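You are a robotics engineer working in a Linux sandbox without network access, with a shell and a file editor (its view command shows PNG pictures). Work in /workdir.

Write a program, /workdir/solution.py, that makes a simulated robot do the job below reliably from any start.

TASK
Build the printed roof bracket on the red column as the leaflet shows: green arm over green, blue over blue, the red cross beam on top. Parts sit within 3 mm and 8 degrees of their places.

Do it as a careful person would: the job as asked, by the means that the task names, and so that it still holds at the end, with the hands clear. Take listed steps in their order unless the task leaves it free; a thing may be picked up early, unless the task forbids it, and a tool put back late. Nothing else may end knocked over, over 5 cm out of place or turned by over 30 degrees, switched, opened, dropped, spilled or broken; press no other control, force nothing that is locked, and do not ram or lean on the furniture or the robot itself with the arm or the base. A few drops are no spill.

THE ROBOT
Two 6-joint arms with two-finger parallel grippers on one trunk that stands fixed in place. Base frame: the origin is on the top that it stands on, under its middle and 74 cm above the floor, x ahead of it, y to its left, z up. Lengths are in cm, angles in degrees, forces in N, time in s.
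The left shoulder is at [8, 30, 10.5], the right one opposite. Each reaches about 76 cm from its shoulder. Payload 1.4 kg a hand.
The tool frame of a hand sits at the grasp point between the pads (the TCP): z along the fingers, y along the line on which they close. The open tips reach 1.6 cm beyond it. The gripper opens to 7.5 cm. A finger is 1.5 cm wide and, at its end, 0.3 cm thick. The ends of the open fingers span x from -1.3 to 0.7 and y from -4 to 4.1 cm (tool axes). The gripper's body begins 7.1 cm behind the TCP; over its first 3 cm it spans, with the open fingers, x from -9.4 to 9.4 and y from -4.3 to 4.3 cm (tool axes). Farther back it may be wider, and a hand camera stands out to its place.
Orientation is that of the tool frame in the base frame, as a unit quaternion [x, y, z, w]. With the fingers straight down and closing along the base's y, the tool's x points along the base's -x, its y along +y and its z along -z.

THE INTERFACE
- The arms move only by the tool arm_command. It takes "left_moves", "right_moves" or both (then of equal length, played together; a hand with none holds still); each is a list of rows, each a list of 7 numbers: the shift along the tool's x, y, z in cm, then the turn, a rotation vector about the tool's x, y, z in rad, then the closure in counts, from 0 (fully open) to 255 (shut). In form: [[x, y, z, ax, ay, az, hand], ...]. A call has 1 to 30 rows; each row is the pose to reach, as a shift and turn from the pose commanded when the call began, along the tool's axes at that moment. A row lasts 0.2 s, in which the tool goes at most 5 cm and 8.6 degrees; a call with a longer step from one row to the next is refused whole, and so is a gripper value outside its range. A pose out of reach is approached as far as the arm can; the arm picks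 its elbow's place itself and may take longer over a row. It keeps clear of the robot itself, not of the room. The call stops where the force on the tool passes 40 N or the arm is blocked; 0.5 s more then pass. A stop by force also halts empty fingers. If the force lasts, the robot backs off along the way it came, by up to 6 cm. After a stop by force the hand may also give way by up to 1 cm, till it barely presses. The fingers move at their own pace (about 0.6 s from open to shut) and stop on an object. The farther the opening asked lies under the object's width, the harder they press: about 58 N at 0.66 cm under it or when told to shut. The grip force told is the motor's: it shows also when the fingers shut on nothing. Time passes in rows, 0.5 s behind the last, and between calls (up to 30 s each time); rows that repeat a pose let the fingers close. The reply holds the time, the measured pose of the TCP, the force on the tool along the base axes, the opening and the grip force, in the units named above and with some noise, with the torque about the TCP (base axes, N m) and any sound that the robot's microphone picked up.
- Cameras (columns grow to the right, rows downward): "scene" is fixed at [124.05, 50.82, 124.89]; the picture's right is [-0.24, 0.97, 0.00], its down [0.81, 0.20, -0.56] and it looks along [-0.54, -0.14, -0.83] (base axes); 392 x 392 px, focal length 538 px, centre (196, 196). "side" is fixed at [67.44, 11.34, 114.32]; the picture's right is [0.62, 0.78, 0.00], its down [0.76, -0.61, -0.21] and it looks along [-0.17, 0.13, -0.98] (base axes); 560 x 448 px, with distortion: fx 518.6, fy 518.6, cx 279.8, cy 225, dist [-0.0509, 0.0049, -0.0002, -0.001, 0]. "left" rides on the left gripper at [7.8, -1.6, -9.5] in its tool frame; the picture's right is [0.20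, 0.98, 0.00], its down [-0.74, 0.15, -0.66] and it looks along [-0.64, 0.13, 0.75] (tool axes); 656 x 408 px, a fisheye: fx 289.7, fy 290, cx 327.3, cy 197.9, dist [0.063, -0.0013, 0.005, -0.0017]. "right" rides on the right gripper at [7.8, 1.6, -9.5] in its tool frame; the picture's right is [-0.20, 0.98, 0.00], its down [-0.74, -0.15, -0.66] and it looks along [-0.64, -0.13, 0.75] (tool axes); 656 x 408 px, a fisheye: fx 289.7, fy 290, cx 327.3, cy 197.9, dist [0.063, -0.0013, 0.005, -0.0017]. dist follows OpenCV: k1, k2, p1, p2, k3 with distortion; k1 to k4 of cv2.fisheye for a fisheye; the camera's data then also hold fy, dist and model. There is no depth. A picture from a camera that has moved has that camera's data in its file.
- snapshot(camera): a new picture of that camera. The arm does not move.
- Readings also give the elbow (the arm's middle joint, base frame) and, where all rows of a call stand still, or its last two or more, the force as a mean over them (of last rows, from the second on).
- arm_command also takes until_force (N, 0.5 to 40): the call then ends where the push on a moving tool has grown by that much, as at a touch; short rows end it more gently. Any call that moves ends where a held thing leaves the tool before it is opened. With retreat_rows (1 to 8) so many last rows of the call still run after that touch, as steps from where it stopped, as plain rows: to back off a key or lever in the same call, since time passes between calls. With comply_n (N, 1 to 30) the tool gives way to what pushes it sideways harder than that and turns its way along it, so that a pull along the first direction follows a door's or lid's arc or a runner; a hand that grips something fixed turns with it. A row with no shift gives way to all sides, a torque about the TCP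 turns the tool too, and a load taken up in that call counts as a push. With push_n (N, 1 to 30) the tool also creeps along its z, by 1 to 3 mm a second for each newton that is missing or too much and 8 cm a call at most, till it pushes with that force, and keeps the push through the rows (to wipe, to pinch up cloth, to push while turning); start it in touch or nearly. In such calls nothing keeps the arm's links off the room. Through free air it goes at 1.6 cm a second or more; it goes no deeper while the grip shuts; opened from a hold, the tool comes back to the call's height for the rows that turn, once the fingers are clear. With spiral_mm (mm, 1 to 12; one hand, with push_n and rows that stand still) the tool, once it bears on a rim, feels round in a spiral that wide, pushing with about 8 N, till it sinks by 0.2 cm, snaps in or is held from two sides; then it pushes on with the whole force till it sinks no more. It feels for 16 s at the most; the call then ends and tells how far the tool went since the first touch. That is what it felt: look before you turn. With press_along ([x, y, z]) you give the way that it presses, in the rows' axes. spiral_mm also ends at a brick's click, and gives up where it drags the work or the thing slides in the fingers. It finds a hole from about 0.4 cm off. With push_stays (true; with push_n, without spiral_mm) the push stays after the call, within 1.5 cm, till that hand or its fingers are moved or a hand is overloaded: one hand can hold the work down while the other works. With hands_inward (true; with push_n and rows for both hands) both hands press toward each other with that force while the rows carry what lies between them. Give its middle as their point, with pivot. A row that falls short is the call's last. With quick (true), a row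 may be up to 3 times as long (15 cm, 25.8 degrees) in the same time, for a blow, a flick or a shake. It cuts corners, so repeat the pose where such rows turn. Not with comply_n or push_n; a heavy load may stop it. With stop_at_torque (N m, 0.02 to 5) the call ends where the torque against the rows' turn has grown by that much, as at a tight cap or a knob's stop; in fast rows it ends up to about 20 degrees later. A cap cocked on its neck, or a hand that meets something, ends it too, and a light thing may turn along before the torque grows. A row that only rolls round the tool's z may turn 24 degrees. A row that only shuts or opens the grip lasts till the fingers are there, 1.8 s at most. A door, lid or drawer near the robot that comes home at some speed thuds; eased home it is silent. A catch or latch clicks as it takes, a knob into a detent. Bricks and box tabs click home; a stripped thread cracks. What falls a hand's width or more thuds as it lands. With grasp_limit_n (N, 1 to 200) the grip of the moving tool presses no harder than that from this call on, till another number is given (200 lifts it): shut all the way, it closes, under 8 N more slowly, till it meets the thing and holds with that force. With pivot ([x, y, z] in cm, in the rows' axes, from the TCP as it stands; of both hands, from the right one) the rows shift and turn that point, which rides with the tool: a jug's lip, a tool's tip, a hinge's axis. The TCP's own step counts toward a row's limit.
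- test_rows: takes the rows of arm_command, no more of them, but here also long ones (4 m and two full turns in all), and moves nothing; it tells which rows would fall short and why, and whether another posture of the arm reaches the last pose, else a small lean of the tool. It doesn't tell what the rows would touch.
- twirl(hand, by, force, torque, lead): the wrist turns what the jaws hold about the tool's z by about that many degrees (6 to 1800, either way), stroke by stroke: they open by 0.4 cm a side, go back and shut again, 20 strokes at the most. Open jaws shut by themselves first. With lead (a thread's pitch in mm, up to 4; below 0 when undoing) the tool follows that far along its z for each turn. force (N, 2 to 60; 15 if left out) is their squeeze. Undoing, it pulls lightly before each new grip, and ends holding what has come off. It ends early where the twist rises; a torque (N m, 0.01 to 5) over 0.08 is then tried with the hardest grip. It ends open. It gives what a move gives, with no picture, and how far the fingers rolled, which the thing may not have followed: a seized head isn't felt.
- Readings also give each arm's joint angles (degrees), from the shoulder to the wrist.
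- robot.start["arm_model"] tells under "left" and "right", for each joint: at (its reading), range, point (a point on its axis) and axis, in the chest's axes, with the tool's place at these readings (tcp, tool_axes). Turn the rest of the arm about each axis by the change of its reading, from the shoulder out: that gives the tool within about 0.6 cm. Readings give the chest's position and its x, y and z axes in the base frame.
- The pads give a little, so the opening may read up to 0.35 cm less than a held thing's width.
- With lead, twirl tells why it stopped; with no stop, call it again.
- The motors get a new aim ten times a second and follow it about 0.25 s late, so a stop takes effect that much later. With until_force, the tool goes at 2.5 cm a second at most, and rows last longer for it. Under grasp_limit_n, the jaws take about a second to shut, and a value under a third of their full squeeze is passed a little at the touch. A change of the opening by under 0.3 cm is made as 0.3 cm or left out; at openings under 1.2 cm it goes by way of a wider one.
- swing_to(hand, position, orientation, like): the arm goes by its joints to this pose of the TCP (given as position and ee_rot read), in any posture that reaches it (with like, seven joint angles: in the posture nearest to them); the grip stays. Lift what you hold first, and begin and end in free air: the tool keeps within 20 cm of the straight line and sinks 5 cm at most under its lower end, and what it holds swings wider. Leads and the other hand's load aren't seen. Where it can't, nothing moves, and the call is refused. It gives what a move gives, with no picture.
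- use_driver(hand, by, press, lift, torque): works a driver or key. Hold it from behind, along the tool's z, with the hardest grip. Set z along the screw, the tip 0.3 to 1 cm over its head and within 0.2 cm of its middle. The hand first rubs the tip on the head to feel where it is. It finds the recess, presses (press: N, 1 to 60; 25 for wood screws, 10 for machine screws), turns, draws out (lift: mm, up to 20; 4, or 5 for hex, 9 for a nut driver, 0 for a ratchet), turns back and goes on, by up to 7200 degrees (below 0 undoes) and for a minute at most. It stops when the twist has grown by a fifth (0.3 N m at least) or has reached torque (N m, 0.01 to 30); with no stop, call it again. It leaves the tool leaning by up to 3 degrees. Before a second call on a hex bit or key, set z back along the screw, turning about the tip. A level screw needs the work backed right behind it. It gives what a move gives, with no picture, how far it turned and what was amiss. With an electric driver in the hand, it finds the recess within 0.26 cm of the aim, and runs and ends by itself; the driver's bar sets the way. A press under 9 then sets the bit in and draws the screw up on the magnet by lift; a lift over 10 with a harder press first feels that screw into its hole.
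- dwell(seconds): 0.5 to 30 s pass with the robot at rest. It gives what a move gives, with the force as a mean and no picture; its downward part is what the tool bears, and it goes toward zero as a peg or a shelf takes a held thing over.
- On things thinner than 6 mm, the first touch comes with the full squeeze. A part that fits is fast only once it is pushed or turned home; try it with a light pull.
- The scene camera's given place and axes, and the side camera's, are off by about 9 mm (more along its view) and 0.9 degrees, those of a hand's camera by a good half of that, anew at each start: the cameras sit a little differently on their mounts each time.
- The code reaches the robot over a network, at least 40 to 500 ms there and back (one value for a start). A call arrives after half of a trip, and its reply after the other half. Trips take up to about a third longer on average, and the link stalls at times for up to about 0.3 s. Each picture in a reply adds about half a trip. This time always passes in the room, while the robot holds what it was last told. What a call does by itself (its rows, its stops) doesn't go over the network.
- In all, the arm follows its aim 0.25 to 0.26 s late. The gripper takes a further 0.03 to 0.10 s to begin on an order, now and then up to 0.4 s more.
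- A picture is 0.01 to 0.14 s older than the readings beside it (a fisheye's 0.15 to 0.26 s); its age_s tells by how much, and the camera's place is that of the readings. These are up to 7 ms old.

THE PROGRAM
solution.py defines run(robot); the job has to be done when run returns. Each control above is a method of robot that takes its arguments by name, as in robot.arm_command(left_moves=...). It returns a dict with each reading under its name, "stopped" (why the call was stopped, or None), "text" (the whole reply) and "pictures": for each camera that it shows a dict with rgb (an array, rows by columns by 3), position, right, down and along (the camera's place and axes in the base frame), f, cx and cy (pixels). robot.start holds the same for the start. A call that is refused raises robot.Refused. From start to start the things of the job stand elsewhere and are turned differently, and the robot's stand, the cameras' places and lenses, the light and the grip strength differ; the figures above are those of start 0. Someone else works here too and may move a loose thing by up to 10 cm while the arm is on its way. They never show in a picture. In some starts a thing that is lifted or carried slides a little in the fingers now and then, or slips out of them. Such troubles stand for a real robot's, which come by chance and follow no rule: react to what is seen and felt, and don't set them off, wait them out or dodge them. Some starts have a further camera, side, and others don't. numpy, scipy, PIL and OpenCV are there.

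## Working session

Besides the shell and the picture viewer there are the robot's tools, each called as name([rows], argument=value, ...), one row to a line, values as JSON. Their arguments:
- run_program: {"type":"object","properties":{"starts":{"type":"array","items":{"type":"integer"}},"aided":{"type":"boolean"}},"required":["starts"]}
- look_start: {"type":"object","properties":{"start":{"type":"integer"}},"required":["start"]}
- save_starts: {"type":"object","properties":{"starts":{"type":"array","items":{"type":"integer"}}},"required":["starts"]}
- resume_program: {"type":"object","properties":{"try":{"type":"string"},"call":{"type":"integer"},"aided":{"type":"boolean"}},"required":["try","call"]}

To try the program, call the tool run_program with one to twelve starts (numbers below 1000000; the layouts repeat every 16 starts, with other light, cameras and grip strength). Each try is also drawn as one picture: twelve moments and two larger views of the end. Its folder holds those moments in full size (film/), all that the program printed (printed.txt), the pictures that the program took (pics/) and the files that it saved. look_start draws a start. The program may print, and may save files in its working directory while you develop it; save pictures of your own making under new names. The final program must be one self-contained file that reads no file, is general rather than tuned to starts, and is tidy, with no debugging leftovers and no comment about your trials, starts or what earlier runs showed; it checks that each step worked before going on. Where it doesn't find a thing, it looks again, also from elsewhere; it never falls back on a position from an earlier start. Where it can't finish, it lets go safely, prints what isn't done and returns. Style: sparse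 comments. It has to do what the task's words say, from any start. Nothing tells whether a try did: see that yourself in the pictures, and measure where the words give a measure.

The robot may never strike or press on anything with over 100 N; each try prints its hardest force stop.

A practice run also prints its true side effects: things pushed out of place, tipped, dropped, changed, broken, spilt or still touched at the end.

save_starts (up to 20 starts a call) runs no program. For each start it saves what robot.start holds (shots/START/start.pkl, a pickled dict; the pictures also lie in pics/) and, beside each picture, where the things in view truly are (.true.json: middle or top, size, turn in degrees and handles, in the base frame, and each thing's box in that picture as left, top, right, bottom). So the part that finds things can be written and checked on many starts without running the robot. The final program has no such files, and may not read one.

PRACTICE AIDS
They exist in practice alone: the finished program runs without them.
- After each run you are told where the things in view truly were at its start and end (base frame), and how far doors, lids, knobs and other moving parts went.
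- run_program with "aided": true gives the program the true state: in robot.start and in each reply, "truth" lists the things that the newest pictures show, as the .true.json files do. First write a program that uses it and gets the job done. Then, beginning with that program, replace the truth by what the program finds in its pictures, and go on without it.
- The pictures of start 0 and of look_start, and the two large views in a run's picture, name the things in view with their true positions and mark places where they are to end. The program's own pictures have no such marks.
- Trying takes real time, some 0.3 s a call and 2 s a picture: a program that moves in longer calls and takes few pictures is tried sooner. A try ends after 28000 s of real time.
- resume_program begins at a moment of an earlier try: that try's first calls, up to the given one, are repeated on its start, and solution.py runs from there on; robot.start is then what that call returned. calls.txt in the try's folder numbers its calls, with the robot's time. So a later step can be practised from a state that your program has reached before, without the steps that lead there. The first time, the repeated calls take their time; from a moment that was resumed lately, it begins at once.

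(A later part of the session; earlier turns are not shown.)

```bash
cd /workdir; cat s/f_hand.py
```

```text
# ---------------------------------------------------------------- looking, picking and putting

NEVER = -np.inf
SURVEY = [(0, 0), (-30, 0), (-55, -90), (-20, -90), (20, -90), (55, -90), (30, 0), (55, 90), (20, 90), (-20, 90), (-55, 90)]


def working_hand(robot):
    """The hand on whose side the parts lie."""
    picture = robot.start['pictures']['scene']
    for _ in range(3):
        top = TopView(View(picture, white_balance(picture)), camera_pose(picture), [], (35, 0), 80)
        found = top.find(lambda p: min(norm(p[:2] - foot[:2]) for foot in FOOT.values()) < 82 and p[0] > -8)
        if found:
            return 'left' if np.median([T[1, 3] for _, T in found]) > 0 else 'right'
        picture = robot.snapshot(camera='scene')['pictures']['scene']


def tower(swivel, roll):
    return TOWER + np.array([swivel, 0, 0, 0, 0, roll]) * DEG


class Handler:
    def __init__(self, robot, hand):
        start, idle = robot.start, 'right' if hand == 'left' else 'left'
        self.arm = Arm(robot, hand)
        self.scene = Scene(hand, inv(read_pose(start, hand)) @ camera_pose(start['pictures'][hand]))
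        self.room = Room(self.scene, idle, read_joints(start, idle))
        self.gain, self.view, self.seen, self.lookout = None, None, {}, None
        self.doubtful, self.checked, self.taken_from = False, False, None

    def look(self, **options):
        picture = self.arm.snapshot()
        if self.gain is None:
            self.gain = white_balance(picture)
        self.view = View(picture, self.gain)
        self.seen = self.scene.observe(self.view, self.arm.q, self.arm.gap, **options)
        absent = [p for p, (fitting, count) in self.seen.items() if fitting < .3 and count >= 15]
        self.doubtful |= not self.checked and any(p.place is not None for p in absent)

    def shows(self, part, least=.45):
        fitting, count = self.seen.get(part, (0, 0))
        return fitting > least and count >= 15

    def tool(self):
        return self.scene.tool(self.arm.q)

    def width(self):
        """How wide the held part is between the fingers."""
        return span(self.scene.held.kind, inv(self.scene.held.T))

    def slipped(self):
        return self.arm.gap < self.width() - .55

    def go(self, q):
        arm, held = self.arm, self.scene.held
        if not arm.in_step:
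            arm.get_in_step()
        arm.travel(self.room.route(arm.q, q, arm.gap, held and Load(held.kind, held.T)))

    def glide(self, T, pace=.8, gain=0.):
        """Takes the tool straight to the pose."""
        start = self.scene.tool(self.arm.wanted)
        twist = log(inv(start) @ T)
        q, slack = self.scene.joints_for(np.array([start @ exp(twist * s) for s in np.linspace(0, 1, 9)]))
        if slack[1:].min() < -1.5 * DEG:
            raise Setback('out of reach')
        self.arm.glide(q, pace, gain)

    def borne(self):
        """Whether something has kept the hand from coming down."""
        return self.tool()[2, 3] - self.scene.tool(self.arm.wanted)[2, 3] > .8

    def descend(self, T, pace=.4):
        if not self.borne():
            self.glide(T, pace, gain=1)

    def rise(self, height):
        """Goes straight up, as far as the arm reaches."""
        arm = self.arm
        q, slack = self.scene.joints_for(shift(z=np.linspace(0, height, 13)[1:]) @ self.scene.tool(arm.wanted))
        count = np.cumprod(slack > min(slack[0], 0) - .5 * DEG).sum()
        if count:
            arm.glide(np.vstack([arm.wanted, q[:count]]), .8)

    def home_in(self, T, frame, span, tolerance, tries=6):
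        """Corrects the tool until what lies within `span` of the frame is where it should be."""
        for attempt in range(tries + 1):
            error = log(self.tool() @ inv(T))[3:], (self.tool() @ inv(T) @ frame - frame)[:3, 3]
            aside = norm(error[1][:2]) + span * abs(error[0][2])
            there = aside < tolerance and abs(error[1][2]) + span * norm(error[0][:2]) < 4 * tolerance
            if there or attempt == tries or self.borne():
                return aside
            self.arm.nudge(self.scene.joints_for(T)[0])

    def headroom(self, T, opening, part, load=None):
        """How high the tool can rise straight from this pose."""
        lifts = np.arange(LIFT, 6.6, .5)
        q, slack = self.scene.joints_for(shift(z=lifts) @ T)
        free = self.room.gaps(q, opening, self.room.solids([part]), load).min(1)
        clear = np.cumprod((slack > 1.5 * DEG) & (free > min(free[0], 1.5) - .05))
        return lifts[max(0, clear.sum() - 1)]

    def sights(self, kind, tools, grasps, points):
        """The share of the points that the camera sees past the fingers and the part, in each grasp."""
        mount = self.scene.mount
        P = apply(inv(tools @ mount), points)
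        hand = hand_bodies(inv(mount), WIDTH[kind])
        free = [trace(hand + [Body(SHAPES[kind][0], inv(grasp @ mount), None)], rays)[1] < 0
                for grasp, rays in zip(grasps, unit(P))]
        return (free & (self.view.sample(self.view.valid, P) > 0)).mean(1)

    def survey(self):
        arm, scene, views = self.arm, self.scene, []
        first = arm.q, arm.gap

        def swing(q):
            arm.travel([(np.linspace(arm.q, q, 40), np.full(40, FAR))])

        swing(tower(arm.q[0] / DEG, 0))
        arm.get_in_step()
        for i, posture in enumerate(SURVEY):
            arm.closure = 190 if i == 1 else 0
            swing(tower(*posture))
            self.look(fingers=i < 3)
            views.append((self.view, arm.q))
        scene.observe(View(arm.robot.start['pictures'][arm.hand], self.gain), *first)
        scene.table = Map(scene, views)
        leaflet, score = scene.table.find_leaflet(np.median([p.centre() for p in scene.parts], 0))
        if score > 35:
            scene.leaflet = leaflet @ shift(y=-.4)
        self.lookout = Lookout(arm.snapshot('scene'), scene.parts)

    def viewpoints(self, target, distances):
        """Postures, well clear of everything, from which the hand's camera looks at the target; farther off if need be."""
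        random, scene, held, found = self.room.random, self.scene, self.scene.held, np.zeros((0, 6))
        for farther in (0, 0, 5, 10, 15, 20, 25):
            angles = random.uniform((-180, -10, -20), (180, 55, 20), (400, 3)) * DEG
            tools = turn(Z, angles[:, 0]) @ turn(Y, -angles[:, 1]) @ turn(X, angles[:, 2]) @ DOWN
            # A load hides the middle of the picture.
            aims = unit(random.normal(size=(400, 3)) * (.5, .4, 0) * bool(held) + (0, 0, 1))
            cameras = tools @ scene.mount
            sight = (cameras[:, :3, :3] * aims[:, None]).sum(2)
            eyes = target - sight * (random.uniform(*distances, (400, 1)) + farther)
            tools = shift(*(eyes - cameras[:, :3, 3]).T) @ tools
            q, slack = scene.joints_for(tools)
            usable = (slack > 3 * DEG) & (sight[:, 2] < -.35) & (tools[:, 0, 3] > min(0, target[0] - 10))
            if held and usable.any():
                grasps = [inv(held.T)] * usable.sum()
                usable[usable] = self.sights(held.kind, tools[usable], grasps, target + box((-2, 2), (-2, 2), (-1, 1))) == 1
            q = q[usable]
            free = self.room.gaps(q, 7.5, self.room.solids(), held and Load(held.kind, held.T)).min(1)
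            found = np.vstack([found, q[free > FAR - .3]])
            if len(found) >= 15:
                break
        return found

    def inspect(self, target, count, distances=(22, 30), done=lambda: False):
        """Looks at a point from sides that differ as much as they can."""
        postures, used = self.viewpoints(target, distances), [self.arm.q]
        for _ in range(count if len(postures) else 0):
            eyes = self.scene.camera(postures)
            novelty = distance(eyes[:, None], self.scene.camera(np.array(used))).min(1)
            used.append(postures[(np.minimum(novelty, 22) - .08 * self.room.apart(postures, self.arm.q)).argmax()])
            self.go(used[-1])
            if self.arm.gap < 5 and not self.scene.held:
                self.arm.open(7.5)
            self.look()
            if done():
                return

    def silhouette(self, kind):
        scene, arm = self.scene, self.arm
        return Silhouette(self.view, scene.camera(arm.q), scene.bodies(arm.q, arm.gap), SHAPES[kind][-1].colour)

    def examine(self, kind, point):
        """Looks at a patch of the part's colour from several sides, to make out how it lies."""
        scene, looks, silhouettes = self.scene, [], []

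        def note():
            looks.append((self.view, self.arm.q, self.arm.gap))
            silhouettes.append(self.silhouette(kind))

        self.inspect(point, 4, (18, 29), note)
        return kind not in scene.missing() or scene.adopt(kind, likely_poses(kind, silhouettes, point, self.room.random), looks)

    def expect(self, part, T):
        """Checks that a part that may have tumbled lies as it should."""
        scene = self.scene
        scene.dropped.add(part.kind)
        scene.reset(part, *lying(T))
        part.lead = 0
        self.look()
        if part in scene.parts and not self.shows(part, .7):
            scene.forget(part)

    def approach(self, T):
        """Takes the tool to the pose, and makes sure that nothing has been moved meanwhile."""
        scene = self.scene
        self.go(scene.joints_for(T)[0])
        gone = self.lookout.gone(self.arm.snapshot('scene'), [p for p in scene.parts if not scene.fixed(p)])
        if gone:
            raise Lost(gone[0])

    def hover_over(self, part, T, opening):
        """Goes to above the tool pose and makes sure that the part still lies there."""
        planned, lift = part.T, self.headroom(T, opening, part)
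        if self.arm.gap > opening + .5:
            self.arm.open(opening)
        self.approach(shift(z=lift) @ T)
        self.arm.open(opening)
        self.look(fingers=True)
        self.confirm(part, planned)
        return lift

    def confirm(self, part, planned):
        if not self.shows(part, .35):
            raise Lost(part)
        moved = log(inv(planned) @ part.T)
        if norm(moved[:3]) > 1.5 or norm(moved[3:]) > 12 * DEG:
            raise Setback(f'the {part.kind} lies otherwise than thought')

    def pick(self, part, grasp, least=SPARE):
        arm, scene, room, kind = self.arm, self.scene, self.room, part.kind
        width = span(kind, grasp)

        def tool(lift):
            return shift(z=lift) @ part.T @ shift(z=np.minimum(lift, .3) * (width < 1)) @ grasp

        q = scene.joints_for(tool(np.array([0, 1.2, 2.4])))[0]
        spare = next((s for s in (1.8, 1.5, 1.2) if s > least and width + s <= 7.5
                      and room.gaps(q, width + s, room.solids([part]))[:, :-1].min() > s / 2.5), least)
        lift = self.hover_over(part, tool(0), width + spare)
        if rate(room, kind, part.T, grasp[None], room.solids([part]), .12, least)[0][0] == NEVER:
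            raise Setback(f'no room for the fingers at the {kind}')
        self.glide(tool(3))
        self.home_in(tool(3), tool(3), 2, .1, 3)
        self.glide(tool(1.5), .5)
        self.descend(tool(.4), .5)
        planned = part.T
        self.look(search=False)
        self.confirm(part, planned)
        self.descend(tool(0), .5)
        self.home_in(tool(0), tool(0), 2, .06, 3)
        if distance(self.tool(), tool(0)) > .45:
            raise Setback(f'the fingers did not get round the {kind}')
        q = arm.q
        # Taken far from its middle, a part would swing down in a lighter grip.
        arm.shut(70 if width > 1 and norm(grasp[:2, 3]) > 4.5 else 40)
        if abs(arm.gap - width + .1) > .35:
            arm.open(width + spare)
            raise Lost(part)
        self.taken_from = levelled(part.T)
        scene.take(part, q)
        self.rise(lift)

    def drag(self, part, contact, pull):
        """Draws the part nearer under the shut fingers. They come down on the move, or they would tip it back."""
        grasp = inv(part.T) @ contact
        self.hover_over(part, contact, .3)
        self.arm.shut()
        contact = part.T @ grasp
        self.glide(shift(z=1.6) @ contact)
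        self.descend(shift(z=.8) @ contact)
        planned = part.T
        self.look(search=False)
        self.confirm(part, planned)
        contact = part.T @ grasp
        self.home_in(shift(z=.35) @ contact, contact, 0, .07, 5)
        self.glide(shift(*unit(pull[:2]), -PRESS) @ contact, .4)
        self.glide(shift(*pull[:2], -PRESS) @ contact, .5)
        self.rise(PRESS + 5)
        self.expect(part, shift(*(pull - .5 * unit(pull))) @ part.T)

    def sweep(self, part, grasp, start, end, move):
        """Lowers the held stick behind the part, and pushes the part along with its side."""
        scene, stick, planned = self.scene, self.scene.held, part.T
        self.approach(shift(z=LIFT) @ start @ grasp)
        if not self.watch_load():
            raise Awkward(stick)
        if part not in scene.parts or distance(part.T, planned) > .8:
            raise Setback(f'the {part.kind} lies otherwise than thought')
        self.glide(self.holding(start, 1.2))
        self.descend(self.holding(start))
        self.glide(self.holding(end), .5)
        self.rise(LIFT)
        flush = (heading(start) - heading(part.T) + np.pi / 4) % (np.pi / 2) - np.pi / 4 + heading(inv(start) @ end)
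        scene.reset(part, *lying(shift(*part.centre() + move) @ turn(Z, flush) @ shift(*-part.centre()) @ part.T))
        part.lead = 0
        self.inspect(part.centre(), 1)

    def watch_load(self):
        """Looks, and takes note if the part has slid in the fingers."""
        part = self.scene.held
        if self.slipped():
            raise Setback('the fingers are empty')
        before = part.T
        self.scene.loosen(part, (.04, .01, .04), (.2, .5, .2))
        self.look(search=False)
        if misfit(part.kind, part.T, before)[1] > 45 * DEG:
            raise Setback(f'the {part.kind} is held otherwise than thought')
        return self.shows(part)

    def tipped(self):
        """How far the end of any built arm has risen, as it does when something bears on its other end."""
        scene = self.scene
        arms = [p for p in scene.parts if p.place is not None and 'arm' in p.kind]
        if not arms:
            return 0.
        free = {p: (p.T, spread(p.T, (.15, .15, .3), (4, 4, 1))) for p in scene.parts if p.place}
        fit = scene.fit(View(self.arm.snapshot(), self.gain), self.arm.q, self.arm.gap, free, {'finger'})
        rises = [1. if share(fit, p) < .35 else (apply(fit.poses[p], ends) - apply(p.T, ends))[:, 2].max()
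                 for p in arms for ends in [box(np.array([-1, 1]) * p.shapes[0].high[0], [0], [1.2])]
                 if fit.expected.get(p, 0) >= 30 and self.seen[p][0] > .7]
        return max(rises, default=0.)

    def wiggle(self, frame):
        """Eases off, and comes down again in small circles."""
        wanted, angles = self.scene.tool(self.arm.wanted), np.arange(1, 31) * np.pi / 4
        size = np.interp(angles, (0, 6, 16, angles[-1]), (.1, .22, .2, 0))
        eased = (self.tool() - wanted)[2, 3] * np.interp(angles, (0, 5, 17), (1, .8, 0))
        moves = (shift(z=eased) @ frame @ shift(size * np.cos(angles), size * np.sin(angles))
                 @ turn(Z, 5 * DEG * size * np.sin(angles / 1.5)))
        self.arm.shake(self.scene.joints_for(moves @ inv(frame) @ wanted)[0])

    def holding(self, T, lift=0.):
        """The tool's pose when the held part, turned as it is, hangs `lift` above T."""
        part = self.scene.held
        return shift(z=lift) @ nearest_twin(part.kind, T, self.tool() @ part.T) @ inv(part.T)

    def align(self, T, lift, tolerance, tries):
        reach = max(4, .7 * self.scene.held.shapes[0].high[0])
        self.home_in(self.holding(T, lift), shift(z=lift) @ T, reach, tolerance, tries)

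    def lower(self, goal, lift, watch=False):
        """Lowers the held part to `lift` above the goal, wiggling it in where it catches."""
        def caught():
            return self.tool()[2, 3] - T[2, 3] > .25 or (watch and self.tipped() > .45)

        T = self.holding(goal, lift)
        self.glide(T, .3)
        if .1 < self.tool()[2, 3] - T[2, 3] < .4:
            self.glide(shift(z=T[2, 3] - self.tool()[2, 3]) @ T, .3)
        if caught():
            self.wiggle(T @ self.scene.held.T)
            if caught():
                raise Jammed(f'the {self.scene.held.kind} does not go in')

    def bring(self, goal, depth=0.):
        """Brings the held part close over goal(), into which it is to sink by `depth`; tells the headroom there."""
        scene, part = self.scene, self.scene.held
        kind, planned, width = part.kind, goal(), self.width()

        def tool(lift):
            return shift(z=lift) @ goal() @ twin @ inv(part.T)

        def check():
            if (not self.watch_load() or self.borne()) and depth:
                raise Awkward(part)
            if distance(goal(), planned) > 1.2 or (depth and self.doubtful):
                raise Setback('the bracket stands otherwise than thought')
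            bracket = [p for p in scene.parts if p.kind == 'base' or p.place is not None]
            if depth and not any(map(self.shows, bracket)):
                raise Lost(bracket[0]) if len(bracket) == 1 and self.seen[bracket[0]][1] > 30 else Awkward(part)
            q, slack = scene.joints_for(tool(np.array([0, depth + .4])))
            if slack.min() < 0 or self.room.gaps(q, width + SPARE, self.room.solids()).min() < 0:
                raise Awkward(part)

        self.watch_load()
        score, (twin,) = rate(self.room, kind, planned, inv(part.T)[None], self.room.solids(), ease=.15)
        if score[0] == NEVER:
            raise Awkward(part)
        lift = self.headroom(tool(0), width + SPARE, part, Load(kind, part.T))
        self.approach(tool(lift))
        check()
        self.glide(tool(min(lift, depth + 1.3)))
        self.descend(tool(depth + .8))
        self.descend(tool(depth + .4))
        if depth:
            check()
        return lift

    def release(self, height):
        """Lets go of the part, which comes to rest at this height."""
        scene, part = self.scene, self.scene.held
        self.arm.open(self.width() + 1.2)
        T, scene.held = self.tool() @ part.T, None
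        scene.reset(part, shift(z=height - T[2, 3]) @ T, spread(T, (.2, .2, .2), (2, 2, 2)))

    def lay(self, T):
        """Puts the held part on the table."""
        lift = self.bring(lambda: T)
        self.descend(self.holding(T))
        self.release(T[2, 3])
        self.rise(lift)

    def back_off(self):
        """Rises straight out of any narrow place."""
        arm, held = self.arm, self.scene.held
        if self.room.gaps(arm.q[None], arm.gap, self.room.solids(), held and Load(held.kind, held.T)).min() < 1:
            arm.wanted = arm.aim
            self.rise(4)
```

```bash
cd /workdir; cat w/ed.py; cat w/fromlog.py; cat w/fakeall.sh; cat w/ev.sh; cat s/z_dev.py; cat w/ends.py
```

```text
def sub(p,a,b):
    p='/workdir/'+p;s=open(p).read();assert s.count(a)==1,(p,a,s.count(a));open(p,'w').write(s.replace(a,b))
def between(p,a,b,new):
    p='/workdir/'+p;s=open(p).read();i=s.index(a);j=s.index(b,i+1) if b else len(s);open(p,'w').write(s[:i]+new+s[j:])
A,B,C,D,E,F,G,Z='s/a_geometry.py s/b_vision.py s/c_scene.py s/d_room.py s/e_arm.py s/f_hand.py s/g_job.py s/z_dev.py'.split()
# fromlog.py run/start call [seeds] : the kinematic stand-in goes on from a logged state
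from fake import *
def state(run,call,seed=0):
    d='/workdir/runs/'+run.replace('/','_start');st,LOG,ST,leaf,h=pickle.load(open(d+'/log.pkl','rb'))
    b=make(int(run.split('/')[1])%16);sc=b.scene
    def picture(n): p=dict(LOG[n-1][2]['pictures'][h]);p['rgb']=cv2.imdecode(p['rgb'],1);return p
    def load(s):
        for p in list(sc.parts): sc.forget(p,False)
        sc.errors=s[3]
        for kind,T,place,held in s[4]:
            p=Part(kind,T);sc.reset(p,T,np.eye(6)*1e-4);p.place=place
            if held: sc.held=p;b.arm.closure=255;b.arm.width=b.arm.gap=s[2];b.taken_from=levelled([x[1] for x in ST[10][4] if x[0]==kind][0])
        b.arm.q=b.arm.aim=b.arm.wanted=s[1]
    g=white_balance(picture(ST[0][0]));load(ST[10]);sc.table=Map(sc,[(View(picture(s[0]),g),s[1]) for s in ST[:11]]);sc.leaflet=leaf
    load([s for s in ST if s[0]<=call][-1]);b.room.random=np.random.default_rng(seed)
    return b
if __name__=='__main__':
    for seed in range(int(sys.argv[3]) if len(sys.argv)>3 else 1):
        t=time.time();b=state(sys.argv[1],int(sys.argv[2]),seed)
        try: b.build();b.withdraw()
        except (Stuck,Setback) as e: print('STUCK',e)
        print(sys.argv[1],seed,' '.join(b.trace),'t%.0f'%(time.time()-t),flush=True)
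export OMP_NUM_THREADS=1 OPENBLAS_NUM_THREADS=1
(python fake.py 0 1 2 3 4 5 6 7 > f0.txt 2>&1 & sleep 3; python fake.py 8 9 10 11 12 13 14 15 > f1.txt 2>&1; wait); cat f0.txt f1.txt | uniq -c | cut -c5-200
# ev.sh run/start [from to] : main events
f=/workdir/runs/${1/\//_start}/dev.txt
grep -v "glide\|travel\|home\|gap\|tipped 0\|  look n=[0-9]* [^h]\|look n=[0-9]* $" $f | awk -v a=${2:-0} -v b=${3:-99999} '$1>=a && $1<=b && $1+0==$1' | sed 's/  */ /g' | cut -c1-${4:-130} | awk '{k=$0;sub(/^ ?[0-9]+ [0-9.]+/,"",k)} k!=p{print} {p=k}'


# ---------------------------------------------------------------- DEV
import pickle, time, traceback
np.set_printoptions(precision=2, suppress=True, linewidth=190)
_LOG, _TXT, _T = [], open('dev.txt', 'w'), [0.]
def dev(*a):
    print('%4d %6.1f' % (len(_LOG), _T[0]), *a, file=_TXT, flush=True)
class _Rec:
    def __init__(s, robot):
        s.r, s.start, s.Refused = robot, robot.start, robot.Refused
    def __getattr__(s, name):
        def call(**kw):
            try:
                r = getattr(s.r, name)(**kw)
            except s.r.Refused as e:
                _LOG.append((name, kw, e.args)); dev('REFUSED', name, e); raise
            _T[0] = r.get('time_s', _T[0])
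            k = dict(r)
            if k.get('pictures'):
                k['pictures'] = {c: {**p, 'rgb': cv2.imencode('.png', p['rgb'])[1]} for c, p in k['pictures'].items()}
            _LOG.append((name, kw, k))
            if r.get('stopped') or r.get('sound') or r.get('sounds'): dev('STOPPED', r.get('stopped'), r.get('sound'), r.get('sounds'))
            return r
        return call
def _wrap(cls, name, before=None, after=None):
    f = getattr(cls, name)
    def g(self, *a, **k):
        if before: before(self, *a, **k)
        r = f(self, *a, **k)
        if after: after(self, r, *a, **k)
        return r
    setattr(cls, name, g)
def _mm(e): return '[%s]' % ' '.join('%.1f' % x for x in e / np.array([.1, .1, .1, DEG, DEG, DEG]))
def _short(k): return 'P' if k == 'base' else ''.join(w[0] for w in k.split()[:2]).upper()
_STATES = []
def _looked(s, r, **k):
    sc = s.scene
    _STATES.append((len(_LOG), s.arm.q, s.arm.gap, sc.errors.copy(), [(p.kind, p.T, p.place, p is sc.held) for p in sc.parts]))
    odd = ['%s%s:%.2f/%d' % (_short(p.kind), '' if p.place is None else p.place, *v) for p, v in s.seen.items() if v[1] >= 15 and v[0] < .7]
    h = sc.held
    dev('  look n=%d' % len(sc.parts), 'held %.2f/%d %s' % (*s.seen[h], _mm(log(h.T @ inv(getattr(s, '_held0', h.T))))) if h else '', *odd)
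def _fault(s, p):
    n = s.nominal(p.place)
    return _mm(log(inv(n) @ nearest_twin(p.kind, p.T, n)))
def _filled(s, r, i):
    if i in s.built():
        p = s.built()[i]
        dev('PLACED', i, p.kind, _fault(s, p), 'goal', _mm(log(inv(s.nominal(i)) @ s.goal(i))), s.seen.get(p))
def _picked(s, r, part, *a):
    s._held0 = part.T; dev('  gap', s.arm.gap)
_wrap(Handler, 'look', after=_looked)
_wrap(Handler, 'pick', lambda s, p, g, *a: dev('PICK', *a, p.kind, p.T[:3, 3], 'grasp', g[:3, 3], 'lean %.0f' % (np.arcsin(-(p.T @ g)[2, 0]) / DEG), s.scene.joints_for(p.T @ g)[0] // DEG), _picked)
_wrap(Handler, 'bring', lambda s, goal, *a, **k: dev('PUT', goal()[:3, 3], 'tilt %.0f' % (np.arccos(min(1, goal()[2, 2])) / DEG)))
_wrap(Handler, 'glide', after=lambda s, r, T, *a, **k: dev('    glide', _mm(np.r_[(s.tool() - T)[:3, 3], log(s.tool() @ inv(T))[3:]])))
_wrap(Handler, 'home_in', after=lambda s, r, T, *a: dev('    home %.2f' % (10 * r), _mm(np.r_[(s.tool() - T)[:3, 3], log(s.tool() @ inv(T))[3:]])))
_wrap(Arm, 'travel', after=lambda s, r, legs: dev('    travel', len(legs), 'free %.1f' % min(f.min() for q, f in legs), (s.q - s.wanted) / DEG))
_wrap(Handler, 'tipped', after=lambda s, r: dev('    tipped %.2f' % r))
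_wrap(Handler, 'wiggle', after=lambda s, r, f: dev('WIGGLE', s.scene.held.kind, _mm(np.r_[(s.tool() @ s.scene.held.T - f)[:3, 3], 0, 0, 0])))
_wrap(Handler, 'drag', lambda s, p, c, pull: dev('DRAG', p.kind, p.T[:3, 3], 'r %.1f' % norm(p.T[:2, 3] - FOOT[s.arm.hand][:2]), pull, s.scene.joints_for(c)[0] // DEG, 'yaw %.0f' % ((heading(p.T) - np.arctan2(pull[1], pull[0])) / DEG % 180)))
_wrap(Handler, 'sweep', lambda s, p, g, T, E, st: dev('SWEEP', 'arc %.0f slope %.0f' % (heading(inv(T) @ E) / DEG, np.arccos(min(1, T[2, 2])) / DEG), p.kind, p.T[:3, 3], 'r %.1f' % norm(p.T[:2, 3] - FOOT[s.arm.hand][:2]), st, s.scene.joints_for(T @ g)[0] // DEG), lambda s, r, p, *a: dev('SWEPT', p in s.scene.parts, s.seen.get(p), p.T[:3, 3], 'r %.1f' % norm(p.T[:2, 3] - FOOT[s.arm.hand][:2])))
_wrap(Scene, 'adopt', after=lambda s, r, kind, *a: dev('ADOPT', r, kind, s.parts[-1].centre(), 'up', s.parts[-1].T[2, :3]))
_wrap(Handler, 'expect', after=lambda s, r, p, T: dev('EXPECT', p.kind, p in s.scene.parts, s.seen.get(p), p.centre() - T[:3, 3]))
_wrap(Lookout, 'gone', after=lambda s, r, *a: r and dev('GONE', *[(p.kind, p.centre()) for p in r]))
_wrap(Scene, 'weigh_rivals', after=lambda s, r, v, q, g, fit, *a: [dev('FLIP', p.T[:3, 3], p.place, p.lead) for p in s.parts if misfit(p.kind, r.poses[p], fit.poses[p])[1] > 1 and len(_LOG) > 31])
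_wrap(Builder, 'search', lambda s: dev('SEARCH', s.scene.missing()))
_wrap(Builder, 'audit', after=lambda s, r: dev('AUDIT', *['%d%s' % (p.place, _fault(s, p)) for p in s.faults()]))
_wrap(Builder, 'fill', after=_filled)
_wrap(Builder, '__init__', after=lambda s, r, *a: globals().update(_B=s))
_wrap(Setback, '__init__', lambda s, *a: dev('SETBACK', *a))
_run = run
def run(robot):
    t = time.process_time(), time.time()
    try:
        _run(_Rec(robot))
    except BaseException:
        dev(traceback.format_exc()); print(traceback.format_exc()[-400:])
    finally:
        print('calls', len(_LOG), 'looks', len(_STATES), 'sim %.0f cpu %.0f real %.0f' % (_T[0], time.process_time() - t[0], time.time() - t[1]))
        pickle.dump((robot.start, _LOG, _STATES, _B.scene.leaflet, _B.arm.hand), open('log.pkl', 'wb'))
        if _B.scene.of_kind('base'):
            for i, p in sorted(_B.built().items()): dev('END', i, p.kind, _fault(_B, p))
import re,sys,numpy as np
def check(name,line):
    P=[(m[0].strip(),np.array(m[1].split(','),float),float(m[2])) for m in re.findall(r'([a-z ]+?) middle \[(.*?)\], turned (-?[\d.]+)',line)]
    b=[p for p in P if p[0]=='column base'][0]
    g=[p for p in P if p[0]=='short green arm'][0]
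    k=round((g[2]-b[2])/90); a=b[2]+90*k
    R=np.array([[np.cos(np.radians(a)),np.sin(np.radians(a))],[-np.sin(np.radians(a)),np.cos(np.radians(a))]])
    w=lambda d,m:(d+m/2)%m-m/2
    want={'cap block':(8.7,0,90),'short green arm':(10.6,0,180),'short blue arm':(10.6,90,180),'long green arm':(14.1,0,180),'long blue arm':(14.1,90,180),'cross beam':(17.2,0,90)}
    slots=[(np.array([s*r*(1-j),s*r*j,z]),90*j) for r,z in((4.8,12.5),(8.8,16.0)) for j in(0,1) for s in(1,-1)]
    E=[];used=set()
    for n,p,t in P:
        q=np.r_[R@(p[:2]-b[1][:2]),p[2]]
        if n in want: z,y,m=want[n];E.append((np.linalg.norm(q-(0,0,z))*10,abs(w(t-a-y,m)),n))
        elif n=='bearing block':
            i=int(np.argmin([np.linalg.norm(q-s[0]) for s in slots]));used.add(i)
            E.append((np.linalg.norm(q-slots[i][0])*10,abs(w(t-a-slots[i][1],180)),'block%d'%i))
    print(name,len(E),'parts',len(used),'slots; worst %.1f mm (%s), %.0f deg'%(max(E)[0],max(E)[2],max(e[1] for e in E)),'green vs base',90*k%180)
for l in open(sys.argv[1]):
    if l.strip(): n,r=l.split(':',1);check(n,r)
```

```bash
cd /workdir; cat w/drift.py; ls runs; bash w/ev.sh 034/7017 100 260 170 | head -80
```

```text
import glob,pickle,numpy as np
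exec(''.join(open(f).read() for f in sorted(glob.glob('/workdir/s/[a-y]_*.py'))))
np.set_printoptions(precision=2,suppress=True,linewidth=190)
for d in sorted(glob.glob('/workdir/runs/0[23]*/log.pkl')):
    try: st,LOG,ST,leaf,h=pickle.load(open(d,'rb'))
    except Exception as e: continue
    tr={int(l.split()[0]) for l in open(d.replace('log.pkl','dev.txt')) if ' travel ' in l}
    C=None;E=[];sw=[]
    for n,(name,kw,r) in enumerate(LOG,1):
        if not isinstance(r,dict): continue
        if name=='swing_to': C=pose(Rotation.from_quat(kw['orientation']).as_matrix(),kw['position']);sw.append((n,round(float(distance(read_pose(r,h),C)),2)))
        if name=='arm_command' and C is not None:
            C=C@exp(np.array(kw[h+'_moves'][-1][:6]))
            if n in tr: E.append(np.r_[(read_pose(r,h)-C)[:3,3],norm(log(inv(C)@read_pose(r,h))[3:])/DEG])
    if len(E)<20: continue
    E=np.array(E);e=norm(E[:,:3],axis=1)
    print(d.split('/')[3],len(E),'med %.2f p90 %.2f max %.2f | zmax %.2f last20'%(np.median(e),np.percentile(e,90),e.max(),E[:,2].max()),E[-20:].mean(0),sw[1:4])
    if '7018' in d: T=LOG[67][2]['text']
print(T[T.index('right_position'):][:900])
002_start1
003_start0
004_start0
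005_start0
006_start0
007_start0
008_start0
008_start1
009_start1
011_start0
011_start11
011_start13
011_start3
011_start5
011_start9
012_start11
012_start6
013_start0
013_start2
013_start4
013_start6
014_start0
014_start1
014_start2
014_start3
014_start4
014_start5
014_start6
014_start7
014_start8
014_start9
015_start0
015_start14
015_start15
015_start3
015_start5
015_start6
015_start7
015_start9
016_start14
016_start2
016_start4
016_start5
016_start7
016_start9
017_start17
017_start18
017_start19
017_start21
017_start23
017_start25
017_start26
017_start28
017_start29
017_start30
018_start18
018_start21
018_start25
018_start30
019_start18
019_start21
019_start24
019_start25
019_start30
020_start25
020_start30
021_start25
022_start25
022_start30
023_start34
023_start37
023_start40
023_start41
023_start46
024_start38
024_start40
024_start41
024_start42
024_start43
024_start44
024_start47
024_start51
025_start44
025_start45
025_start48
025_start49
025_start50
025_start52
025_start53
025_start54
025_start55
025_start56
026_start57
026_start58
026_start59
026_start60
026_start61
026_start62
026_start63
026_start64
026_start65
026_start72
027_start59
027_start63
027_start67
027_start68
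027_start70
027_start73
027_start75
027_start79
028_start80
028_start81
028_start82
028_start83
028_start84
028_start85
028_start87
028_start88
028_start90
028_start92
028_start93
028_start94
029_start84
029_start95
029_start96
029_start98
030_start100
030_start101
030_start102
030_start103
030_start104
030_start105
030_start106
030_start107
030_start108
030_start109
030_start110
030_start111
031_start112
031_start113
031_start114
031_start115
031_start116
031_start117
031_start118
031_start119
031_start120
031_start121
031_start122
031_start123
032_start124
032_start125
032_start126
032_start127
032_start5008
032_start5009
032_start5010
032_start5011
032_start5012
032_start5013
032_start5021
032_start5022
033_start5010
034_start7008
034_start7009
034_start7010
034_start7012
034_start7013
034_start7014
034_start7015
034_start7016
034_start7017
034_start7018
034_start7020
034_start7023
 100 181.0 look n=15 held 1.00/46 [-1.2 0.3 0.3 0.1 0.1 0.1]
 104 190.1 look n=15 held 0.96/48 [-1.2 0.3 0.4 0.1 0.0 0.1] B:0.56/25
 111 201.7 PICK cross beam [59.59 46.11 0. ] grasp [-9.78 0. 1.76] lean 45 [ 23. 23. 111. 3. -15. -20.]
 125 239.5 look n=15 held 0.97/171 [-0.1 0.3 0.1 0.3 0.2 0.3]
 125 239.5 SWEEP arc 27 slope 0 block [81.29 38.1 -0.01] r 75.7 [-8.01 8.81 0. ] [-9. 58. 47. 34. 25. 24.]
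 128 245.1 look n=15 held 0.98/176 [-0.1 0.4 0.2 0.3 0.2 0.3]
 134 260.7 look n=15 held 0.93/176 [-0.2 0.5 0.3 0.3 0.2 0.3] B:0.70/33
 134 260.7 SWEPT True (0.696969696969697, 33) [73.48 46.63 -0.01] r 69.5
 135 260.7 look n=15 held 0.90/175 [-0.2 0.5 0.4 0.3 0.2 0.3] B:0.70/33
 135 260.7 SWEEP arc 27 slope 0 block [73.56 46.61 -0.01] r 69.6 [-10.02 6.44 0. ] [-5. 49. 65. 32. 32. 35.]
 138 266.9 look n=15 held 1.00/175 [-0.2 0.5 0.3 0.3 0.2 0.3]
 144 282.1 look n=15 held 0.99/174 [-0.2 0.5 0.3 0.3 0.2 0.3]
 144 282.1 SWEPT True (1.0, 23) [64.15 52.8 -0.01] r 62.5
 145 282.1 look n=15 held 0.99/174 [-0.2 0.5 0.3 0.2 0.2 0.3]
 145 282.1 SWEEP arc 0 slope 10 block [64.12 52.74 -0.01] r 62.4 [-11.9 -1.57 0. ] [ 18. 38. 82. 15. -15. -5.]
 148 288.6 look n=15 held 0.99/175 [-0.2 0.5 0.3 0.2 0.2 0.3]
 154 304.2 look n=15 held 0.99/176 [-0.2 0.5 0.3 0.2 0.2 0.3] B:0.63/30
 154 304.2 SWEPT True (0.6333333333333333, 30) [51.95 51.02 -0.01] r 50.5
 154 304.2 PUT [62.05 55.09 2.58] tilt 14
 155 304.2 look n=15 held 0.99/176 [-0.2 0.5 0.3 0.2 0.3 0.3] B:0.67/30
 158 312.8 look n=15 held 0.97/176 [-0.2 0.5 0.3 0.2 0.3 0.3]
 165 323.4 EXPECT cross beam True (0.970954356846473, 241) [-0.02 -0.06 1. ]
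 165 323.4 PICK 0.8 block [52.04 51.04 -0.02] grasp [-0.78 0. 1.86] lean 45 [14. 52. 57. 64. 45. 77.]
 177 346.1 PUT [52. 46.19 0. ] tilt 0
 178 346.1 look n=15 held 1.00/62 [0.2 0.4 -1.1 -0.4 0.2 0.4]
 182 355.9 look n=15 held 0.98/59 [0.2 0.3 -1.2 -0.4 0.3 0.4]
 189 367.1 PICK long green arm [25.92 19.19 0.01] grasp [-9.7 0. 1.96] lean 30 [-64. -1. 130. 60. 28. 107.]
 192 393.6 GONE ('long blue arm', array([32.23, 9.49, 1.56]))
 192 393.6 SETBACK the long blue arm does not show where it was
 192 393.6 SEARCH ['long blue arm']
 204 424.7 ADOPT True long blue arm [30.46 1.41 1.55] up [-0. -0. 1.]
 204 424.7 PICK long green arm [25.92 19.19 0.01] grasp [-9.7 0. 1.96] lean 30 [-64. -1. 130. 60. 28. 107.]
 220 470.4 look n=15 held 0.96/27 [-0.2 0.3 -0.9 0.0 0.2 0.1] B:0.59/27 B:0.70/33
 220 470.4 SWEEP arc 8 slope 0 cross beam [62.1 55.2 -0. ] r 61.5 [-2.47 1.7 0. ] [ 1. 54. 49. 55. 23. 41.]
 223 476.9 look n=15 held 1.00/27 [-0.2 0.3 -0.8 0.0 0.2 0.1]
 229 489.9 look n=15 held 0.96/27 [-0.2 0.3 -0.8 0.0 0.2 0.2] B:0.42/36 B:0.50/32
 229 489.9 SWEPT True (1.0, 184) [62.11 55.16 0. ] r 61.5
 229 489.9 PUT [28.51 18.73 0. ] tilt 0
 230 489.9 look n=15 held 0.96/27 [-0.2 0.3 -0.8 0.0 0.3 0.2] B:0.42/36 B:0.50/32
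 233 497.1 look n=15 held 0.96/25 [-0.2 0.3 -0.9 -0.0 0.5 0.2] B:0.59/27 B:0.69/29
 240 508.8 PICK long green arm [28.74 18.77 -0. ] grasp [-9.78 0. 1.76] lean 45 [-71. -10. 142. 50. 44. 91.]
 252 540.8 look n=15 held 0.85/27 [-1.1 0.4 -1.8 -0.3 0.6 0.2]
 252 540.8 SWEEP arc 8 slope 0 cross beam [62.11 55.17 -0. ] r 61.5 [-2.67 1.36 0. ] [-4. 57. 48. 48. 39. 49.]
 255 547.5 look n=15 held 0.87/31 [-0.5 0.4 -0.8 0.0 0.4 0.2]
```

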